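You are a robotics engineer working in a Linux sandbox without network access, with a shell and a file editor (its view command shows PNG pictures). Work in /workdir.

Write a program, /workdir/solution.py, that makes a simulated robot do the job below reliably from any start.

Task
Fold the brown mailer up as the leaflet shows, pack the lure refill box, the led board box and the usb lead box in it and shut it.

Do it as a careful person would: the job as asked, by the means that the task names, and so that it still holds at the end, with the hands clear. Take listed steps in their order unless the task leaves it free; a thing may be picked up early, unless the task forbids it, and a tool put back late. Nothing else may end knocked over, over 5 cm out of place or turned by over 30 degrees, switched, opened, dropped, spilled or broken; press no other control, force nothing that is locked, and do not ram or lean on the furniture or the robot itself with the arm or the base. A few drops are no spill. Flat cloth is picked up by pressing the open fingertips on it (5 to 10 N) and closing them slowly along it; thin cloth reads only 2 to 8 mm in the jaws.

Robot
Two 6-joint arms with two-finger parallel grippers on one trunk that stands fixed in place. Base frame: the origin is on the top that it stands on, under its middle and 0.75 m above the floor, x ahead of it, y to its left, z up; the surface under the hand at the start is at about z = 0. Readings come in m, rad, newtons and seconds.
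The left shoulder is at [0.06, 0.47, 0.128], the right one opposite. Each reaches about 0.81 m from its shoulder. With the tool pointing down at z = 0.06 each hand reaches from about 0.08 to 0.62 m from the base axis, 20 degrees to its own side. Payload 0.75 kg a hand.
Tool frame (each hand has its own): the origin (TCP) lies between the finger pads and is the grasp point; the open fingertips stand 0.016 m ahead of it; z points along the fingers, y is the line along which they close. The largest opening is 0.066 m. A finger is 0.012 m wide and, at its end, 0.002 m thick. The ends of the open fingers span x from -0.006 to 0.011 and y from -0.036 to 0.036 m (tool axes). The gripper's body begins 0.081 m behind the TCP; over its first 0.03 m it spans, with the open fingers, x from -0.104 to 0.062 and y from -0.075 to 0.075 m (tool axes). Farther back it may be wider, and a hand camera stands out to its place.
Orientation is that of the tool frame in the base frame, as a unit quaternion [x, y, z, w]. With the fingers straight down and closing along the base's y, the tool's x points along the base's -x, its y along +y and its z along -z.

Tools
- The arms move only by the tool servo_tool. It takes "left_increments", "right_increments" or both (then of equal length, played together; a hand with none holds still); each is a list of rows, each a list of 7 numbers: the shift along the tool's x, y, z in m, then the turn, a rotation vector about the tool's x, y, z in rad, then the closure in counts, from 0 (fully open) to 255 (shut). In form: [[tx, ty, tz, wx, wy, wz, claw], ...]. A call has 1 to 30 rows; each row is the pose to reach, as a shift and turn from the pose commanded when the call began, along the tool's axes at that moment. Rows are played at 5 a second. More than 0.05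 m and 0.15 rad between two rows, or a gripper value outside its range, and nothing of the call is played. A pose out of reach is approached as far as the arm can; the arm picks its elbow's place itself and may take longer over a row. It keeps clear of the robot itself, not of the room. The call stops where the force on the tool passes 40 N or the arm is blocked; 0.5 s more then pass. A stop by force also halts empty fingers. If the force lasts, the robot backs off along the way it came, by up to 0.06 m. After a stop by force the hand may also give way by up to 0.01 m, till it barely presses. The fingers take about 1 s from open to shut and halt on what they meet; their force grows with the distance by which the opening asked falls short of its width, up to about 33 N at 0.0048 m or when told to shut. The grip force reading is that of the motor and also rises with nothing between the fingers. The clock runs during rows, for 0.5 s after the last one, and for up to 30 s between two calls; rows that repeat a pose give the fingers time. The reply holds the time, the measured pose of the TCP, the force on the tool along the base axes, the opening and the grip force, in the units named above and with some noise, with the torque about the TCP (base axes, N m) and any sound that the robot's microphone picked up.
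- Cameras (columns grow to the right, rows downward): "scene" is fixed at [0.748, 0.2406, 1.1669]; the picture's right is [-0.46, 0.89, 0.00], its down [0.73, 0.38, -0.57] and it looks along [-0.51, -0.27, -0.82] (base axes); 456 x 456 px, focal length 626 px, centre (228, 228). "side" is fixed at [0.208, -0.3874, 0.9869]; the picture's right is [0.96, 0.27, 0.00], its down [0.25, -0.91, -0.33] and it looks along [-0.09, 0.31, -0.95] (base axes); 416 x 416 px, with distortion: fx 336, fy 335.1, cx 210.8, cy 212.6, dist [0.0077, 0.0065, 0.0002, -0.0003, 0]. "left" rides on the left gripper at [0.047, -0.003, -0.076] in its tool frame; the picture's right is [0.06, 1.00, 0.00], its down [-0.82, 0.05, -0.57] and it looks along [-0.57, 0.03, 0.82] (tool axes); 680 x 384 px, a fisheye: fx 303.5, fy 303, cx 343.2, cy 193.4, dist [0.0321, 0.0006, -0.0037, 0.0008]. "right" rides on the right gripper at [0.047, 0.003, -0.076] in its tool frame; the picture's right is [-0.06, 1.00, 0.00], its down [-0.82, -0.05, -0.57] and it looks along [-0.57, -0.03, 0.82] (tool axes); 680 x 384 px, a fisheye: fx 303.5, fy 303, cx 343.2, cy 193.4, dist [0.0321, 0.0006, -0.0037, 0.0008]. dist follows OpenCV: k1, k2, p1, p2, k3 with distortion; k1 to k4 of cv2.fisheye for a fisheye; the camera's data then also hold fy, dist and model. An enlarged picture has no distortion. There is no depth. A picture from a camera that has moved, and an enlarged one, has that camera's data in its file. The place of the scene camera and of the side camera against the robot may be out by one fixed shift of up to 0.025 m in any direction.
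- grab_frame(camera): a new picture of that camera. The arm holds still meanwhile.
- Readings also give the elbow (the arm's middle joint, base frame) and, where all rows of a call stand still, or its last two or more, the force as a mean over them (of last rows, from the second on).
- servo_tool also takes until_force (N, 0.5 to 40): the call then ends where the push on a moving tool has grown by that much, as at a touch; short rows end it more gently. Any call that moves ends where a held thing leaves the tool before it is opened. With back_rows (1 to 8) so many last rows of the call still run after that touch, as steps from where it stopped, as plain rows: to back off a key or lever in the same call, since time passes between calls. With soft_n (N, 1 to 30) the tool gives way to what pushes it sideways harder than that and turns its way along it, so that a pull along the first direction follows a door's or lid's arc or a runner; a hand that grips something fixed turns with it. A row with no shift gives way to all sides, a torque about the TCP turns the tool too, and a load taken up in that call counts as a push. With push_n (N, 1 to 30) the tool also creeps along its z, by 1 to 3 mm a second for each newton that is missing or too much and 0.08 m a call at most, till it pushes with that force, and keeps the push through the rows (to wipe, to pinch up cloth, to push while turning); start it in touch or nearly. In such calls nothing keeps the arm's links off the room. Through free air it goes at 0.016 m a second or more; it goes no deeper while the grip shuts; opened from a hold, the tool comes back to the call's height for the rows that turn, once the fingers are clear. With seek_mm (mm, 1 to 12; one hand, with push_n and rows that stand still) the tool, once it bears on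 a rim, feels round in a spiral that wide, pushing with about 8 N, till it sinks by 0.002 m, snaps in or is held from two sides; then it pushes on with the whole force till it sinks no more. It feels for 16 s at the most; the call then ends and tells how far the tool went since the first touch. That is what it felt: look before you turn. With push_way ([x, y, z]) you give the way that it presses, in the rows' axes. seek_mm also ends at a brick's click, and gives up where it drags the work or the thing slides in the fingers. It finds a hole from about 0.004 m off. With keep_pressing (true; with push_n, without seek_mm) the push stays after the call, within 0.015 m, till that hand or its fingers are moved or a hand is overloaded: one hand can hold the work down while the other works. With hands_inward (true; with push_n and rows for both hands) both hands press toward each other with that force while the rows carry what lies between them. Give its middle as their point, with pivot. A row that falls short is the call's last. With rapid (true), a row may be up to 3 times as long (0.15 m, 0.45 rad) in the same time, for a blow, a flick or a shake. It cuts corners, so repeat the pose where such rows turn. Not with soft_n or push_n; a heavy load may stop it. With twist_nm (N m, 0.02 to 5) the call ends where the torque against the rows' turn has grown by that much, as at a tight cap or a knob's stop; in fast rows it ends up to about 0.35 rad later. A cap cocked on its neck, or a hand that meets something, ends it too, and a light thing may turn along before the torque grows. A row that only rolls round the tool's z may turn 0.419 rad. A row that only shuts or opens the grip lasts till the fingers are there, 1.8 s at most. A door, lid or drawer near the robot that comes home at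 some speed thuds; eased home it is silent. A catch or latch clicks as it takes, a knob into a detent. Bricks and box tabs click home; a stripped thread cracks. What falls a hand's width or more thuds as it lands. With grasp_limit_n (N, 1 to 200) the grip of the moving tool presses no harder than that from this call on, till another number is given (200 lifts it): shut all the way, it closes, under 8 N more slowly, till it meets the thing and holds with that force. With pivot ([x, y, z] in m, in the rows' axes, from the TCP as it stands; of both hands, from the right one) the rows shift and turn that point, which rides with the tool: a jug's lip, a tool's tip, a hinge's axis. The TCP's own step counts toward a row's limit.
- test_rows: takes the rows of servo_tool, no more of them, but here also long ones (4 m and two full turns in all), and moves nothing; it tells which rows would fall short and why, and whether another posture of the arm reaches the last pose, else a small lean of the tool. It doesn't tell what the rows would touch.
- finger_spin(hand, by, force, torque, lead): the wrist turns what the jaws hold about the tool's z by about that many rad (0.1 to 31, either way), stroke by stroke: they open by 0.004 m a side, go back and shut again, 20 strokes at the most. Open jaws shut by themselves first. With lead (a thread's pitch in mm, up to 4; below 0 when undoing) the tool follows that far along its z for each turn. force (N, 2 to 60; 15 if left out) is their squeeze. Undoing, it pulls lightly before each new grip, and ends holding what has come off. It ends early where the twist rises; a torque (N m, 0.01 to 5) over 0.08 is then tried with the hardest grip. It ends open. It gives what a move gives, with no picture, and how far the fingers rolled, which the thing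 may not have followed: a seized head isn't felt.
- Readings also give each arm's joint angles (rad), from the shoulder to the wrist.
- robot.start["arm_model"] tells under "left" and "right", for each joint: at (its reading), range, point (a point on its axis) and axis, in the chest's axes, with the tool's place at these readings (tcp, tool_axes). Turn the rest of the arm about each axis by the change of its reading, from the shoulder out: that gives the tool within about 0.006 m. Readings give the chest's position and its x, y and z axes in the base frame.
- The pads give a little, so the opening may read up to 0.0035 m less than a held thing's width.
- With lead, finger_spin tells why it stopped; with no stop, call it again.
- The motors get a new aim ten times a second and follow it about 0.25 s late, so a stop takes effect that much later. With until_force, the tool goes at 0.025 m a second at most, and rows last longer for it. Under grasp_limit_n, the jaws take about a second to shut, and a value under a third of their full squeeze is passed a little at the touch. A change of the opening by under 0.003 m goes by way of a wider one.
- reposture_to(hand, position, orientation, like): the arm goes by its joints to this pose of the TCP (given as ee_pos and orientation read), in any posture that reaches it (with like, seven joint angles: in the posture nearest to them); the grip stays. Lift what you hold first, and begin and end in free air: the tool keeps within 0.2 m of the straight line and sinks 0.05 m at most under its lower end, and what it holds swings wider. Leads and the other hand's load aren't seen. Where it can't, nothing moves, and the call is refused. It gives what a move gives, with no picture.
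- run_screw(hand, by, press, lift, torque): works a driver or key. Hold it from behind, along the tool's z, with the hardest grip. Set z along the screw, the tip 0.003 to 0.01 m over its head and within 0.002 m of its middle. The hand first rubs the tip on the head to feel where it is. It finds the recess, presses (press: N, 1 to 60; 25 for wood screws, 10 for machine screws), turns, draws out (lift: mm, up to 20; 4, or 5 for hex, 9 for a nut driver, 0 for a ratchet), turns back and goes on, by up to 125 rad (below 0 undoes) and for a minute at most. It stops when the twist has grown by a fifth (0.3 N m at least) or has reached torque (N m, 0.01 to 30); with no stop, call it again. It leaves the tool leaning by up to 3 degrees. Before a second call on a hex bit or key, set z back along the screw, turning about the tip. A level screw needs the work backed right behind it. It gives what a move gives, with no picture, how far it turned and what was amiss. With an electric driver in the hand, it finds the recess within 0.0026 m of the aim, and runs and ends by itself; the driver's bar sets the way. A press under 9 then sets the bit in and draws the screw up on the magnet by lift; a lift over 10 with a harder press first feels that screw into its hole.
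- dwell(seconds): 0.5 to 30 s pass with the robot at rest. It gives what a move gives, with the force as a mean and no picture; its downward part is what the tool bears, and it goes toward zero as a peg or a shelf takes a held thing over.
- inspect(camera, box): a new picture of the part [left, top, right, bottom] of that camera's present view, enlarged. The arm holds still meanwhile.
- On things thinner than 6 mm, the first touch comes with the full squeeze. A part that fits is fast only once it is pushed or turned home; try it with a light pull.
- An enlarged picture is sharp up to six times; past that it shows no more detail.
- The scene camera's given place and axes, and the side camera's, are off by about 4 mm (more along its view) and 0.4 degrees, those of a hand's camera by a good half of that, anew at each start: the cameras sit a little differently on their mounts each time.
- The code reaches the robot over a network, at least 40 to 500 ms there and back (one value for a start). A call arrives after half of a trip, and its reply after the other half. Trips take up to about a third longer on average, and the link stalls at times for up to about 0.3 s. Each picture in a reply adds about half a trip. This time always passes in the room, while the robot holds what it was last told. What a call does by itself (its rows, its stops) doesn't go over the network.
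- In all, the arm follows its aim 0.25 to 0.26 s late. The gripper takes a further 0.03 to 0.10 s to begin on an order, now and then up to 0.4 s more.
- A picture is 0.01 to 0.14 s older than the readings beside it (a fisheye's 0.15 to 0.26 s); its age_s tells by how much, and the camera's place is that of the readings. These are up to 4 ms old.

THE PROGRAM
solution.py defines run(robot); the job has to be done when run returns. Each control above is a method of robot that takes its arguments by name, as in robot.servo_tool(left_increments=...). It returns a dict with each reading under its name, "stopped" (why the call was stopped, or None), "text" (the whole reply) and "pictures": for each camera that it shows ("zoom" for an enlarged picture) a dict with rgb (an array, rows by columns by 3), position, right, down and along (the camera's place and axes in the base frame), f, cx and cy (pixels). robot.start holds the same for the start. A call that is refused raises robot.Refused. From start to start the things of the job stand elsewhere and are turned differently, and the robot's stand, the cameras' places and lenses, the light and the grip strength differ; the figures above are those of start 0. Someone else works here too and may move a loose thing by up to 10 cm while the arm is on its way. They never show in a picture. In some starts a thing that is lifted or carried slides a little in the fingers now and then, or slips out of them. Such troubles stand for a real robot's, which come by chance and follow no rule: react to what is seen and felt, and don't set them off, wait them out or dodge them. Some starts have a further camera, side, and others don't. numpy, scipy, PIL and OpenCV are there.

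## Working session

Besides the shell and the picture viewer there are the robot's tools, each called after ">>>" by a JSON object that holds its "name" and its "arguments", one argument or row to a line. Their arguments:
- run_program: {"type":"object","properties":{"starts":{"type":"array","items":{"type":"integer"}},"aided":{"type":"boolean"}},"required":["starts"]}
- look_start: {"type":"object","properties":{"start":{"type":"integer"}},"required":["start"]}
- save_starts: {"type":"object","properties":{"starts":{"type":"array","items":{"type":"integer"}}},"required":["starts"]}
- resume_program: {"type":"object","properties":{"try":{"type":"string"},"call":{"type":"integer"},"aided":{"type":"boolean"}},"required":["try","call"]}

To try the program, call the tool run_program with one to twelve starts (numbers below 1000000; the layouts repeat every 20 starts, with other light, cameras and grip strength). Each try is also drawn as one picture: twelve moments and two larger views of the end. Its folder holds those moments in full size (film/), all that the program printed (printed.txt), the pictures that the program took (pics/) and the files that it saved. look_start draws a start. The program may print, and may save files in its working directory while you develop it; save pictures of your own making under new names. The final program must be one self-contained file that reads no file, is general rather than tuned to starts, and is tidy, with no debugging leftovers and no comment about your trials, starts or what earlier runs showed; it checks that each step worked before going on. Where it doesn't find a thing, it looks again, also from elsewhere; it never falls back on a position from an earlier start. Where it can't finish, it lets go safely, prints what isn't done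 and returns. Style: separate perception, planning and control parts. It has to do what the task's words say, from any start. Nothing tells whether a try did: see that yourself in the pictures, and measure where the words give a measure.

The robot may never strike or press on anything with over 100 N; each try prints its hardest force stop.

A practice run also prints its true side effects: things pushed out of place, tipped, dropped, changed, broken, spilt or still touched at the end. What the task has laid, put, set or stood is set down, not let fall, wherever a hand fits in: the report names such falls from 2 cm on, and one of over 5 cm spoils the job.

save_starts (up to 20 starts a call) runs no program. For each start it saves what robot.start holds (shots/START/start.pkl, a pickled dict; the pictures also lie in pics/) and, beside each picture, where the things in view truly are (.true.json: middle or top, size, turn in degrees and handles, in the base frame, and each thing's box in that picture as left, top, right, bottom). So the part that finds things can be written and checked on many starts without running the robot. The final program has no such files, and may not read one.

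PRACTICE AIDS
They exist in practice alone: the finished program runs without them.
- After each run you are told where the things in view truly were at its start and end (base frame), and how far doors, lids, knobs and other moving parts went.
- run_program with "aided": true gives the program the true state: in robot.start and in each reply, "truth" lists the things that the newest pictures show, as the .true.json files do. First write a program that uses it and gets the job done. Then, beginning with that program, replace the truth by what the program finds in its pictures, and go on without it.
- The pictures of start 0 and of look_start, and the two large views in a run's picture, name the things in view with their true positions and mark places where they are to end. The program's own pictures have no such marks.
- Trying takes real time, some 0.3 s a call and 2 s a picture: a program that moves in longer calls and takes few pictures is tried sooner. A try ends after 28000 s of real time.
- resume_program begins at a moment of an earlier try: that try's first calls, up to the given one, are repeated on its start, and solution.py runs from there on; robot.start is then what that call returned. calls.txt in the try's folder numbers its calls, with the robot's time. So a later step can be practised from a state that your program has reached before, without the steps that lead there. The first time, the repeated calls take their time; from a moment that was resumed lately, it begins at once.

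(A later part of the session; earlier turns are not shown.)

```bash
cd /workdir; ./lg 039 8 | grep -v "glance sh.*[0-9 ]\]$"; echo; ./lg 039 4 | grep "grip\|fold\|snap" | head -12
```

```text
== cal call 2 t=4 cpu=1 |  | [206, -16, 2] -109 t0
 plan ('lift', 'front') 0.12 R:alo=62,asi=0,fli=1 1s
[8] grip r tip [-58.6 -87.6   2.1] err [ 5.  -4.2 -1. ] F [-9. -5. 13.] op 60.2
[9] fold r tip [-59.8 -66.3  20.9] err [ 3.6  4.9 -8.6] F [13. -3. 19.] op 49.3
    snap 10 | FW=10 | [214, -20, 2] -109 t0
  [13] glance sh0.98 mv [-3.  11.  -0.5] FW~1
== FW=9 call 13 t=33 cpu=2 | FW=10 | [219, -18, 2] -109 t0
 plan ('lift', 'front') 0.01 R:alo=30,asi=0,fli=1 0s
[18] grip r tip [-28.1 -87.3   1.9] err [ 3.6  0.8 -1.1] F [-9. -5. 14.] op 57.9
[19] fold r tip [-28.5 -74.5  27. ] err [ 3.1  2.1 -0. ] F [15. -4. 24.] op 55.5
    snap 20 | FW=62 | [221, -18, 2] -109 t0
  [23] glance sh0.97 mv [-1.4  3.2  0.6] FW~1
== FW=29 call 23 t=49 cpu=3 | FW=30 | [223, -18, 2] -109 t0
 plan ('lift', 'front') 0.03 R:alo=30,asi=0,fli=1 0s
[28] grip r tip [-28.6 -77.1   1.8] err [ 3.   4.1 -1.2] F [-5. -2.  8.] op 42.5
[29] fold r tip [-27.1 -67.2  17.8] err [ 4.3  3.9 -6.7] F [11. -4. 21.] op 38.2
    snap 30 | FW=96 | [225, -20, 2] -108 t0
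  [33] glance sh0.85 mv [-1.4  2.9 -0. ] FW~1
== FW=49 call 33 t=67 cpu=3 | FW=50 | [228, -19, 2] -109 t0
 plan ('lift', 'front') 0.03 R:alo=30,asi=0,fli=1 0s
[38] grip r tip [-28.7 -64.9   1.9] err [ 2.9  7.8 -1.1] F [-11.  -1.  10.] op 23.2
[39] fold r tip [-27.2 -56.1   3.4] err [ 4.2 -0.2 -1.5] F [13. -6. 24.] op 2.0
    snap 40 | FW=126 | [228, -20, 2] -108 t0
  [43] glance sh0.96 mv [-0.8  4.1 -0.7] FW~1
== FW=67 call 43 t=87 cpu=4 | FW=68 | [233, -19, 2] -109 t0
 plan ('overfold', 'front') 0.0 R:alo=-45,asi=0,fli=1 0s
[48] fold r tip [ 46.5 -33.4   9. ] err [ 3.  -1.3  0.3] F [ 5. -7. 21.] op 21.4
    snap 49 | FW=139 LFE=-6 RFE=-6 | [232, -20, 2] -109 t0
  [53] glance sh0.94 mv [-0.2  5.   0.2] FW~1
== FW=84 call 53 t=117 cpu=5 | FW=84 | [237, -20, 2] -109 t0
 plan ('lift', 'back') 0.67 R:azi=45,lea=52,rol=315,fol=0 L:alo=-60,asi=0,fli=-1 0s
[59] grip l tip [ 60.9 -59.6  44.6] err [-0.8  1.5  0.4] F [-3. -1.  0.] op 2.3
[60] rock l tip [ 49.8 -58.6  98.7] err [-1.2  2.6 -7.4] F [ 6.  3. -0.] op 2.3
[62] down l tip [ 60.5 -65.9  44. ] err [-1.1 -4.6 -0.2] F [-10.  -7.   2.] op 2.4
[64] fold r tip [ 92.4  51.  138.7] err [1.2 4.1 3.3] F [-3.  5. -1.] op 0.0
    snap 65 | BW=78 FW=84 L=9 RLW=8 | [246, 21, 2] -115 t0
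  [71] NO sh0.59 mv [-33.7  -1.1  -6.2] FW~90 BW~1
  [76] seen sh0.87 mv [-45.1  -7.8  -6. ] BW~0
== FW=84 BW=39 call 76 t=187 cpu=8 | BW=39? FW=84? | [246, 22, 2] -115 t0
 plan ('overfold', 'back') 0.79 R:azi=60,lea=68,rol=135,fol=0 L:x=-158,y=0,azi=150,lea=36,rol=45 2s
[83] grip l tip [-160.1   -1.6    3.1] err [-0.5 -1.1 -2.5] F [ 2. -2. 25.] op 0.0
[86] fold r tip [60.7 -5.2 56.7] err [0.1 6.2 3. ] F [ 4.  6. 10.] op 0.0
    snap 87 | BW=141 FW=84? LBE=-9 L=10 RBE=-9 | [245, 23, 2] -115 t0
  [93] glance sh0.91 mv [-0.8 -0.7  0.1] BAD LBE=0/-6 RBE=0/-6 BW~0
== FW=83 BW=85 call 93 t=236 cpu=11 | BW=84 FW=84? LBE=-6 RBE=-6 | [245, 24, 2] -115 t0
 plan ('fold', ('back ear', -1)) 0.44 L:azi=165,lea=58,rol=270,fol=0.25 R:x=120,y=-25,azi=0,lea=0,rol=270 0s
  [97] NO sh0.55 mv [-1.7  1.3  0.5] BAD LBE=0/-6 RBE=0/-6 LBE~90
  [101] glance sh0.80 mv [-0.3 -0.9 -0.2] BAD LBE=0/-6 RBE=0/-6
[104] grip r tip [123.1 -26.6   1.8] err [ 3.   0.  -1.2] F [-5. -4. 24.] op 0.0
[106] fold l tip [-72.   23.4  39.7] err [-4.7 -1.  -3.9] F [-1.  4. -2.] op 0.0
    snap 107 | BW=87 FW=83 LBE=124 RBE=-6 | [244, 25, 2] -114 t0
  [112] glance sh0.88 mv [ 1.5 -0.9  1. ] BAD RBE=0/-6 LBE~2
== FW=83 BW=82 LBE=66 call 112 t=270 cpu=13 | BW=87? FW=83? LBE=66 RBE=-6 | [243, 23, 2] -114 t0
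 plan ('fold', ('front ear', -1)) 0.32 L:azi=180,lea=12,rol=180,fol=0 R:x=120,y=-25,azi=0,lea=0,rol=315 0s
  [116] glance sh0.76 mv [-4.  -1.4 -0.1] BAD RBE=0/-6
[119] grip r tip [124.  -25.    1.8] err [ 2.7  1.2 -1.2] F [-5. -4. 22.] op 0.0
[121] fold l tip [-74.1 -23.6  29.8] err [-2.4 -0.7 -0.2] F [-4. -3.  1.] op 0.0
    snap 122 | BW=82 FW=82 LBE=66 LFE=129 RBE=-5 | [243, 23, 2] -114 t0
  [127] glance sh0.95 mv [0.8 0.9 0.1] BAD RBE=0/-5 LFE~6
== FW=80 BW=82 LFE=70 LBE=66 call 127 t=298 cpu=14 | BW=82? FW=82? LBE=66 LFE=69 RBE=-5 | [243, 23, 2] -114 t0
 slide R:alo=-40,asi=0,fli=1 [ 242.4   19.9 -114.4] -> [202.4 -20.1 -54.4] 7
  [130] glance sh0.78 mv [ 1.3  0.4 -0.4] BAD RBE=0/-5
[132] grip r tip [ 39.8 -62.2  42.4] err [ 1.3  1.5 -1.5] F [5. 1. 0.] op 1.8
  [136] glance sh0.77 mv [2.  1.  0.8] BAD RBE=0/-5 FW~1
 plan ('fold', ('back ear', 1)) 0.43 R:azi=15,lea=58,rol=90,fol=0.25 L:x=-60,y=-25,azi=0,lea=0,rol=315 4s
  [140] NO sh0.66 mv [ 1.1 -0.7 -0.3] BAD RBE=0/-5
  [144] glance sh0.80 mv [ 1.2 -1.1 -0.2] BAD RBE=0/-5
[147] grip l tip [-61.3 -25.8   2.5] err [-2.4  0.4 -0.5] F [ 0.  0. 28.] op 0.0
[149] fold r tip [70.4 27.6 46.3] err [3.2 0.5 0.5] F [ 1.  5. -2.] op 0.0
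    snap 150 | BW=86 FW=79 LBE=66 LFE=69 RBE=124 | [206, -15, 2] -54 t0
  [155] glance sh0.82 mv [-0.9  1.   0. ] RBE~2
== FW=80 BW=85 LFE=68 LBE=63 RBE=66 call 155 t=357 cpu=21 | BW=84 FW=79 LBE=66 LFE=69 RBE=66 | [206, -15, 2] -54 t0
 plan ('fold', ('front ear', 1)) 1.06 R:azi=0,lea=12,rol=180,fol=0 L:x=-120,y=25,azi=210,lea=46,rol=135 0s
  [159] glance sh0.84 mv [-4.4  0.6 -1.4] BAD LFE=68/58 LBE=63/51
[162] grip l tip [-119.4   25.2    7.5] err [-0.6  0.9 -0.5] F [ 3.  3. 31.] op 0.0
[164] fold r tip [ 71.9 -26.6  30.1] err [ 1.5 -0.9 -1.7] F [ 3. -4.  1.] op 0.0
    snap 165 | BW=82 FW=80 LBE=56 LFE=58 RBE=66 RFE=134 | [204, -10, 2] -55 t0
  [170] glance sh0.85 mv [ 1.4 -0.3  0.2] BAD LFE=68/58 LBE=62/56 RFE=82/71 RFE~6
== FW=76 BW=83 LFE=68 LBE=62 RFE=82 RBE=67 call 170 t=386 cpu=24 | BW=82? FW=80? LBE=56 LFE=58 RBE=66 RFE=71 | [204, -10, 2] -55 t0
 slide R:alo=-40,asi=30,fli=-1 [202.9 -18.9 -54.9] -> [282.9  41.1 105.1] 17
  [174] glance sh0.81 mv [-5.  -3.   0.2] BAD LFE=68/58 LBE=62/56 RFE=82/71
[176] grip r tip [ 43.7 -67.5  44.4] err [ 2.1 -0.5  0.2] F [ 2. -1. -0.] op 2.6
  [181] glance sh0.81 mv [-8.1 -1.4  0.3] BAD FW=80/75 LFE=69/58 RFE=82/71 FW~1
 plan ('roll', ('inner', -1)) 0.79 R:alo=-12,asi=0,fli=-1 L:alo=-45,asi=-24,fli=1 4s
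  [185] NO sh0.60 mv [ 5.6  1.8 -0.1] BAD FW=80/75 LFE=65/58 RFE=82/71
  [189] glance sh0.87 mv [ 5.3  5.7 -0.1] BAD RFE=85/71
[191] grip l tip [ 44.9 -63.2  45. ] err [1.4 1.1 0.5] F [4. 3. 0.] op 2.1
[192] rock l tip [ 50.6 -64.7  71.1] err [ 1.  -0.3 -3. ] F [-4. -2. -1.] op 2.1
[194] down l tip [ 46.7 -57.4  45.8] err [ 3.2 -1.   0.6] F [-5. -4.  8.] op 2.1
[195] fold r tip [-81.9 -14.3  46.3] err [-3.8 -0.6 -2.6] F [-4.  4.  1.] op 40.9
    snap 196 | BW=80 FW=90 LBE=86 LFE=86 LIW=8 LOW=4 LWT=138 RBE=66 RFE=71 | [280, 46, 2] 106 t0
[199] finish r tip [-89.  -16.4  30.5] err [ 0.8 -2.5  8. ] F [ 6. -5.  7.] op 13.9
    snap 200 | BW=80 FW=85 LBE=85 LFE=85 LIW=4 LOW=-7 LWT=152 RBE=66 RFE=71 | [283, 55, 5] 104 t2
  [204] NO sh0.82 mv [15.6 -5.1 -0.9] BAD LWT=40/88 LIW=50/2 LWT~31 LIW~28
  [208] seen sh0.86 mv [16.1 -2.2 -1. ] LIW~5
== FW=86 BW=80 LFE=68 LBE=66 LWT=67 LIW=25 RFE=71 RBE=65 call 208 t=472 cpu=33 | BW=79? FW=83? LBE=66? LFE=69? LWT=88? RBE=66? RFE=71? | [281, 60, 2] 104 t0
 plan ('roll', ('inner', -1)) 0.79 R:alo=0,asi=0,fli=-1 L:alo=-45,asi=-24,fli=1 0s
  [212] glance sh0.72 mv [ 0.6 -1.3  0. ] BAD LWT=68/88 LIW=25/2
[214] grip l tip [ 46.2 -57.5  41.7] err [ 2.6  1.8 -3.3] F [3. 2. 0.] op 2.1
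[216] down l tip [ 47.5 -54.6  41.7] err [ 3.9  1.8 -3.5] F [-5. -3.  6.] op 2.1
[217] fold r tip [-81.7  -3.5  46.4] err [-3.7 -1.8 -2.4] F [-5.  4.  1.] op 40.6
    snap 218 | BW=79 FW=90 LBE=85 LFE=84 LIW=5 LOW=3 LWT=142 RBE=66 RFE=71 | [276, 62, 2] 104 t0
[221] finish r tip [-88.2  -6.5  33.4] err [ 1.5 -4.4 10.9] F [ 5. -5.  8.] op 11.6
    snap 222 | BW=79 FW=86 LBE=83 LFE=83 LIW=5 LOW=-10 LWT=152 RBE=66 RFE=71 | [278, 73, 6] 103 t2
  [226] glance sh0.86 mv [14.7 -2.5 -1.5] BAD LBE=70/66 LWT=85/90 LIW=10/2 LIW~9
== FW=86 BW=79 LFE=68 LBE=70 LOW=-3 LWT=85 LIW=10 RFE=69 RBE=65 call 226 t=512 cpu=35 | BW=78 FW=83 LBE=66 LFE=69 LWT=90 RBE=66? RFE=71 | [277, 76, 2] 103 t0
dev.Trouble: dev: stuck


[8] grip r tip [ 60.5 -80.6   2.2] err [-3.1  2.9 -0.9] F [  4. -10.  10.] op 65.4
[9] fold r tip [ 58.7 -60.5  20.5] err [-5.1 10.7 -9. ] F [-4.  3. 19.] op 45.8
    snap 10 |  | [260, -156, 2] 112 t0
[18] grip r tip [ 59.2 -79.3   2.2] err [-4.5  4.2 -0.9] F [ 4. -7. 11.] op 65.4
[19] fold r tip [ 58.4 -61.9  22.1] err [-5.4  9.4 -7.4] F [-3.  3. 21.] op 50.2
    snap 20 |  | [252, -162, 2] 111 t0
[28] grip r tip [ 60.4 -79.9   2.1] err [-3.2  3.5 -1. ] F [ 6. -9. 10.] op 65.2
[29] fold r tip [ 58.2 -61.6  19.7] err [-5.6  9.5 -9.7] F [-1. -2. 17.] op 46.0
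    snap 30 |  | [241, -168, 2] 111 t0
[38] grip r tip [ 60.6 -81.1   2.1] err [-2.9  2.3 -0.9] F [ 6. -8. 10.] op 64.6
[39] fold r tip [ 58.5 -60.9  20.7] err [-5.1 10.3 -8.7] F [-3.  3. 20.] op 46.8
    snap 40 |  | [231, -174, 2] 110 t0
```

```bash
cd /workdir; ls; wc -l src/*.py
```

```text
__pycache__
ctl.py
dev.py
ed.py
exp.py
harness.py
id1.py
lg
lib.py
mock.py
my
o
ortho.py
pics
runs
shots
solution.py
src
start0
t1.py
t2.py
t3.py
t4.py
t5.py
t6.py
t7.py
t8.py
t9.py
   122 src/a_geometry.py
    93 src/b_mailer.py
   173 src/c_robot.py
   517 src/d_vision.py
   199 src/e_planning.py
   610 src/e_strokes.py
    84 src/e_tslides.py
   144 src/e_umoves.py
   164 src/f_control.py
   266 src/g_bench.py
   191 src/h_job.py
  2563 total
```

```bash
cd /workdir; cat src/a_geometry.py src/b_mailer.py src/c_robot.py
```

```text
"""Fold a roll-end mailer from its flat blank, pack three small boxes in it and shut it.

Lengths are in millimetres and angles in radians, unless a name or call says degrees.
Poses are 4 x 4 matrices in the robot's base frame.
"""
import functools
import heapq
import itertools
import re
from collections import Counter, namedtuple

import cv2
import numpy as np
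from scipy import ndimage, optimize, sparse
from scipy.sparse import csgraph
from scipy.spatial.distance import cdist
from scipy.spatial.transform import Rotation


class Trouble(Exception):
    """A step did not go as it should."""


# ======================================================================================
# Geometry
# ======================================================================================

X, Y, Z = np.eye(3)
rad = np.radians


def vec(*values):
    return np.array(values, float)


def unit(v):
    v = np.asarray(v, float)
    return v / (np.linalg.norm(v, axis=-1, keepdims=True) + 1e-12)


def scaled(factors, vectors):
    return np.asarray(factors)[..., None] * vectors


def ramp(values, zero, one):
    return np.clip((values - zero) / (one - zero), 0, 1)


def wrap(angle):
    return (angle + np.pi) % (2 * np.pi) - np.pi


def turn(rotvec):
    """Rotation matrix of a rotation vector."""
    return cv2.Rodrigues(np.asarray(rotvec, float))[0]


def rotvec(R):
    return Rotation.from_matrix(R[:3, :3]).as_rotvec()


def pose(R=np.eye(3), p=(0, 0, 0)):
    T = np.eye(4)
    T[:3, :3] = R
    T[:3, 3] = p
    return T


def planar(x, y, yaw):
    return pose(turn(Z * yaw), (x, y, 0))


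def heading(T):
    return np.arctan2(T[1, 0], T[0, 0])


def inverse(T):
    return pose(T[:3, :3].T, -T[:3, :3].T @ T[:3, 3])


def apply(T, points):
    return np.asarray(points, float) @ T[:3, :3].T + T[:3, 3]


def about(point, axis, angle):
    """The motion that turns space about a line."""
    R = turn(np.asarray(axis) * angle)
    return pose(R, point - R @ point)


def nudged(T, step):
    """T shifted by step[:3] and turned about its own origin by step[3:], in base axes."""
    return pose(turn(step[3:]) @ T[:3, :3], T[:3, 3] + step[:3])


def blend(A, B, share):
    return nudged(A, share * difference(A, B))


def difference(A, B):
    return np.concatenate([B[:3, 3] - A[:3, 3], rotvec(B[:3, :3] @ A[:3, :3].T)])


def axes(z, y):
    """Orientation with this z axis and its y axis as near to y as can be."""
    z = unit(z)
    y = unit(y - z * (y @ z))
    return np.column_stack([np.cross(y, z), y, z])


class Polygon:
    """A convex figure in the plane."""

    def __init__(self, points):
        self.outline = cv2.convexHull(np.array(points, np.float32))[:, 0].astype(float)
        sides = unit(np.roll(self.outline, -1, 0) - self.outline)
        self.normals = np.column_stack([sides[:, 1], -sides[:, 0]])
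        self.offsets = np.sum(self.normals * self.outline, 1)

    def beyond(self, xy):
        """How far points lie outside it (negative inside)."""
        return (xy @ self.normals.T - self.offsets).max(-1)


# ======================================================================================
# The mailer: a tree of stiff panels joined by creases
# ======================================================================================
# Mailer frame: origin under the middle of the floor, x to the right, y toward the lid.

CARD = 3.0
FRONT_Y, BACK_Y, LID_Y, TUCK_Y, TUCK_END = -56.5, 56.5, 119.5, 229.1, 285.4
OUTER_X, TOP_X, INNER_X, INNER_END = 93.3, 156.5, 163.2, 223.7
EAR_X, EAR_END, WING_X, WING_END = 90.0, 142.0, 82.0, 135.8
WALL = 63.0
SIDES = (-1, 1)


class Panel(Polygon):
    """A convex piece of card, given where it lies in the flat blank."""

    def __init__(self, parent, hinge, outward, outline):
        super().__init__(outline)
        self.parent = parent
        self.hinge = vec(*hinge, CARD / 2)
        self.outward = vec(*outward, 0)
        self.axis = np.cross(self.outward, Z)
        self.length = np.max((self.outline - hinge) @ outward)


def make_panels():
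    def both_x(half):
        return half + [(-x, y) for x, y in half[::-1]]

    def both_y(half):
        return half + [(x, -y) for x, y in half[::-1]]

    panels = {
        "floor": Panel(None, (0, 0), (0, 1), both_x([(OUTER_X, FRONT_Y), (OUTER_X, BACK_Y)])),
        "front": Panel("floor", (0, FRONT_Y), (0, -1), both_x([(EAR_X, FRONT_Y), (EAR_X, FRONT_Y - WALL)])),
        "back": Panel("floor", (0, BACK_Y), (0, 1), both_x([(EAR_X, BACK_Y), (EAR_X, LID_Y)])),
        "lid": Panel("back", (0, LID_Y), (0, 1), both_x([(WING_X, LID_Y), (WING_X, TUCK_Y)])),
        "tuck": Panel("lid", (0, TUCK_Y), (0, 1), both_x(
            [(77.2, TUCK_Y), (77.2, 263.5), (75.5, 272), (70.7, 279), (63.5, 283.7), (55, TUCK_END)])),
    }
    ear = [(EAR_X, 60.3), (138, 60.3), (EAR_END, 64), (EAR_END, 101.5), (117.5, 115.5), (EAR_X, 117.3)]
    wing = [(WING_X, 122), (90, 123), (98, 126.5), (109, 134), (118, 143), (127, 154), (WING_END, 168),
            (WING_END, 203), (WING_X, 221.5)]
    for s in SIDES:
        def add(name, parent, x, outline):
            panels[name, s] = Panel(parent, (s * x, 0), (s, 0), [(s * u, v) for u, v in outline])

        add("front ear", "front", EAR_X, [(x, -y) for x, y in ear])
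        add("back ear", "back", EAR_X, ear)
        add("wing", "lid", WING_X, wing)
        add("outer", "floor", OUTER_X, both_y([(OUTER_X, 57.5), (TOP_X, 57.5)]))
        add("top", ("outer", s), TOP_X, both_y([(TOP_X, 53.7), (INNER_X, 53.7)]))
        add("inner", ("top", s), INNER_X, both_y([(INNER_X, 53.7), (INNER_END, 50.7)]))
    return panels


PANELS = make_panels()
NAMES = list(PANELS)
CREASES = NAMES[1:]


class Mailer:
    """Where the mailer stands and how far each crease is folded.

    While its back wall is only a little up, it may have tipped over onto that wall; folds["tipped"] tells so.
    """

    def __init__(self, place, folds=None):
        self.place = place
        self.folds = dict(folds or dict.fromkeys(CREASES, 0.0))

    def folded(self, changes):
        return Mailer(self.place, {**self.folds, **changes})

    def moved(self, place):
        return Mailer(place, self.folds)

    def offset(self, other):
        """About how far the other stands from this one, at the floor's corners."""
        step = difference(self.place, other.place)
        return np.linalg.norm(step[:3]) + 100 * np.linalg.norm(step[3:])

    def frames(self):
        """For each panel, the motion from the flat blank to where it is now."""
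        frames = {"floor": self.place}
        if self.folds.get("tipped"):
            frames["floor"] = self.place @ about(PANELS["back"].hinge, PANELS["back"].axis, -self.folds["back"])
        for name in CREASES:
            panel = PANELS[name]
            frames[name] = frames[panel.parent] @ about(panel.hinge, panel.axis, self.folds[name])
        return frames


# ======================================================================================
# The robot: kinematics and shape
# ======================================================================================

SHOULDERS = {"left": vec(60, 470, 128), "right": vec(60, -470, 128)}
OTHER = {"left": "right", "right": "left"}
UPPER_ARM, FOREARM, HAND, CROOK = 305.9, 300.0, 199.7, 0.1974
JOINT_LOW = vec(-2.2, -1.3, 0.38, -2.75, 0.22, -2.85)
JOINT_HIGH = vec(2.2, 1.17, 2.85, 2.75, 2.1, 2.85)
OPEN, TIP, TIP_X = 66.0, 16.0, 1.7
CAMERA_AT, CAMERA_LOOKS = vec(47, 0, -76), vec(-0.57, 0, 0.82)


def spin(axis, angles):
    """A stack of rotations about the y (1) or z (2) axis."""
    i, j = (axis + 1) % 3, (axis + 2) % 3
    R = np.zeros(np.shape(angles) + (3, 3))
    R[..., axis, axis] = 1
    R[..., i, i] = R[..., j, j] = np.cos(angles)
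    R[..., j, i] = np.sin(angles)
    R[..., i, j] = -R[..., j, i]
    return R


def stack_poses(R, p):
    T = np.zeros(np.broadcast_shapes(R.shape[:-2], p.shape[:-1]) + (4, 4))
    T[..., :3, :3], T[..., :3, 3], T[..., 3, 3] = R, p, 1
    return T


def links(q):
    """Tool pose, elbow, wrist and joint axes in the shoulder's frame, for any stack of joint angles."""
    q = np.moveaxis(np.asarray(q), -1, 0)
    waist = spin(2, q[0])
    elbow = UPPER_ARM * (waist @ spin(1, q[1] + CROOK))[..., 2]
    fore = waist @ spin(1, q[1] + q[2])
    wrist = elbow + FOREARM * fore[..., 2]
    rolled = fore @ spin(2, q[3])
    R = rolled @ spin(1, q[4]) @ spin(2, q[5])
    hinges = [waist[..., 2], waist[..., 1], waist[..., 1], fore[..., 2], rolled[..., 1], R[..., 2]]
    return stack_poses(R, wrist + HAND * R[..., 2]), elbow, wrist, hinges


def solve_joints(T):
    """Joint angles for tool poses in the shoulder's frame; too far a pose gives a straight elbow."""
    w = T[..., :3, 3] - HAND * T[..., :3, 2]
    out = np.hypot(w[..., 0], w[..., 1])
    bend = np.arccos(np.clip((out ** 2 + w[..., 2] ** 2 - UPPER_ARM ** 2 - FOREARM ** 2)
                             / (2 * UPPER_ARM * FOREARM), -1, 1))
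    lean = np.arctan2(out, w[..., 2]) - np.arctan2(FOREARM * np.sin(bend), UPPER_ARM + FOREARM * np.cos(bend))
    waist = np.arctan2(w[..., 1], w[..., 0])
    Q = np.swapaxes(spin(2, waist) @ spin(1, lean + bend), -1, -2) @ T[..., :3, :3]
    return np.stack([waist, lean - CROOK, bend + CROOK, np.arctan2(Q[..., 1, 2], Q[..., 0, 2]),
                     np.arccos(np.clip(Q[..., 2, 2], -1, 1)), np.arctan2(Q[..., 2, 1], -Q[..., 2, 0])], -1)


def joint_room(q):
    """How far the joint that is nearest to the end of its working range is from it."""
    return np.minimum(q - JOINT_LOW, JOINT_HIGH - q).min(-1)


class Chain:
    """One arm as it truly is: errors of the joints' zeros, of its base and of its camera's mount."""

    SPREAD = vec(.02, .015, .015, .08, .04, .05, 5, 5, 3, .007, .007, .002, 2.5, 2.5, 2.5, .005, .005, .005)

    def __init__(self, side, errors=np.zeros(18)):
        self.side, self.errors = side, errors
        self.zeros = errors[:6]
        self.nominal = pose(p=SHOULDERS[side])
        self.base = nudged(self.nominal, errors[6:12])

    def tool(self, q):
        return self.base @ links(q)[0]

    def joints(self, T):
        return solve_joints(inverse(self.base) @ T)

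    def camera(self, read_q, read_pose):
        """The true pose of the hand's camera, from the joints and camera pose as they were read."""
        mount = inverse(self.nominal @ links(read_q)[0]) @ read_pose
        return self.tool(read_q + self.zeros) @ nudged(mount, self.errors[12:])

    def spheres(self, q):
        """Centres of the balls that cover upper arm and forearm; their radii are ARM_RADII."""
        _, elbow, wrist, _ = links(q)
        shares = np.linspace(0.2, 1, 7)[:, None]
        elbow, wrist = elbow[..., None, :], wrist[..., None, :]
        return apply(self.base, np.concatenate([shares * elbow, elbow + shares * (wrist - elbow)], -2))


ARM_RADII = vec(55, 50, 45, 45, 55, 65, 65, 50, 45, 45, 45, 45, 45, 45)


class Frustum:
    """A convex piece of the hand between two rectangles (x from, x to, y from, y to, depth behind the tips)."""

    def __init__(self, near, far):
        ends = [[(x, y, TIP - s) for x, y in ((x0, y0), (x1, y0), (x1, y1), (x0, y1))] for x0, x1, y0, y1, s in (near, far)]
        a, b = np.array(ends, float)
        self.corners = np.vstack([a, b])
        flanks = np.cross(b - a, np.roll(a, -1, 0) - a)
        self.normals = np.vstack([unit(flanks), Z, -Z])
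        self.offsets = np.sum(self.normals * np.vstack([a, a[0], b[0]]), 1)
        rims = np.vstack([a, (a + np.roll(a, -1, 0)) / 2]), np.vstack([b, (b + np.roll(b, -1, 0)) / 2])
        self.skin = np.vstack([rims[0] + share * (rims[1] - rims[0]) for share in (0, 0.5, 1)])


FINGERS = [Frustum(*[(x0, x1, *sorted((0, s * y)), depth) for x0, x1, y, depth in ends])
           for s in (-1, 1) for ends in (((-4.3, 7.7, 2.3, 0), (-28, 30, 25, 60)), ((-28, 30, 25, 60), (-26, 26, 36, 97)))]
FINGER_SIDES = vec(-1, -1, 1, 1)
PALM = [Frustum((-24, 24, -75, 75, 95), (-28, 28, -60, 60, 140)),
        Frustum((-30, 30, -38, 38, 140), (-30, 30, -38, 38, 215)),
        Frustum((28, 64, -18, 18, 78), (20, 64, -18, 18, 125)),
        Frustum((-108, -55, -25, 25, 102), (-116, -28, -25, 25, 160))]
PIECES = FINGERS + PALM
PIECE_SLIDES = np.concatenate([FINGER_SIDES / 2, np.zeros(len(PALM))])[:, None] * Y
PIECE_NORMALS = np.array([piece.normals for piece in PIECES])
PIECE_OFFSETS = np.array([piece.offsets for piece in PIECES])
PIECE_CORNERS = np.array([piece.corners for piece in PIECES])
PIECE_SKINS = np.array([piece.skin for piece in PIECES])


POLE_LOW, POLE_HIGH, POLE_RADIUS, FOOT_RADIUS = vec(0, 0, 95), vec(-240, 0, 800), 20.0, 47.0
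BASE_RADIUS, PLATE_RADIUS = 72.0, 108.0


def piece_offsets(opening):
    return PIECE_OFFSETS + opening * np.sum(PIECE_NORMALS * PIECE_SLIDES[:, None], -1)


def hand_skin(T, opening):
    """Points on the hand's surface, by piece, for any stack of tool poses."""
    local = PIECE_SKINS + np.asarray(opening)[..., None, None, None] * PIECE_SLIDES[:, None]
    return local @ np.swapaxes(T[..., None, :3, :3], -1, -2) + T[..., None, None, :3, 3]


def hand_lows(T, opening):
    """The height of the lowest corner of each piece of the hand, for a row of tool poses."""
    return ((PIECE_CORNERS + opening * PIECE_SLIDES[:, None]) @ T[:, 2, :3].T).min(1).T + T[:, 2, 3:]


def hand_distances(T, opening, points):
    """For each piece of the hand and each point, about how far they are apart (negative inside)."""
    normals = PIECE_NORMALS @ T[:3, :3].T
    offsets = (piece_offsets(opening) + normals @ T[:3, 3]).astype(np.float32)
    heights = normals.reshape(-1, 3).astype(np.float32) @ points.T.astype(np.float32)
    return (heights.reshape(*offsets.shape, -1) - offsets[..., None]).max(1)


class Body:
    """An arm in a row of postures."""

    def __init__(self, chain, q, openings):
        self.tools, self.balls = chain.tool(q), chain.spheres(q)
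        self.openings = np.broadcast_to(openings, len(q))
        self.skins = hand_skin(self.tools, self.openings).reshape(len(q), -1, 3)

    def gaps(self, other):
        """For each posture, the gap to the other arm in its only one."""
        skin, balls = other.skins[0], other.balls[0]
        gaps = np.minimum.reduce([
            (cdist(self.balls.reshape(-1, 3), balls) - ARM_RADII).min(1).reshape(self.balls.shape[:2]) - ARM_RADII,
            cdist(self.balls.reshape(-1, 3), skin[::3]).min(1).reshape(self.balls.shape[:2]) - ARM_RADII]).min(1)
        coarse = self.skins[:, ::3]
        gaps = np.minimum(gaps, (cdist(coarse.reshape(-1, 3), balls) - ARM_RADII).reshape(len(gaps), -1).min(1))
        near = np.linalg.norm((self.tools - other.tools) @ vec(0, 0, -90, 1), axis=1) < 330
        for i in np.flatnonzero(near):
            gaps[i] = min(gaps[i], hand_distances(self.tools[i], self.openings[i], skin).min(),
                          hand_distances(other.tools[0], other.openings[0], self.skins[i]).min())
        return gaps
```

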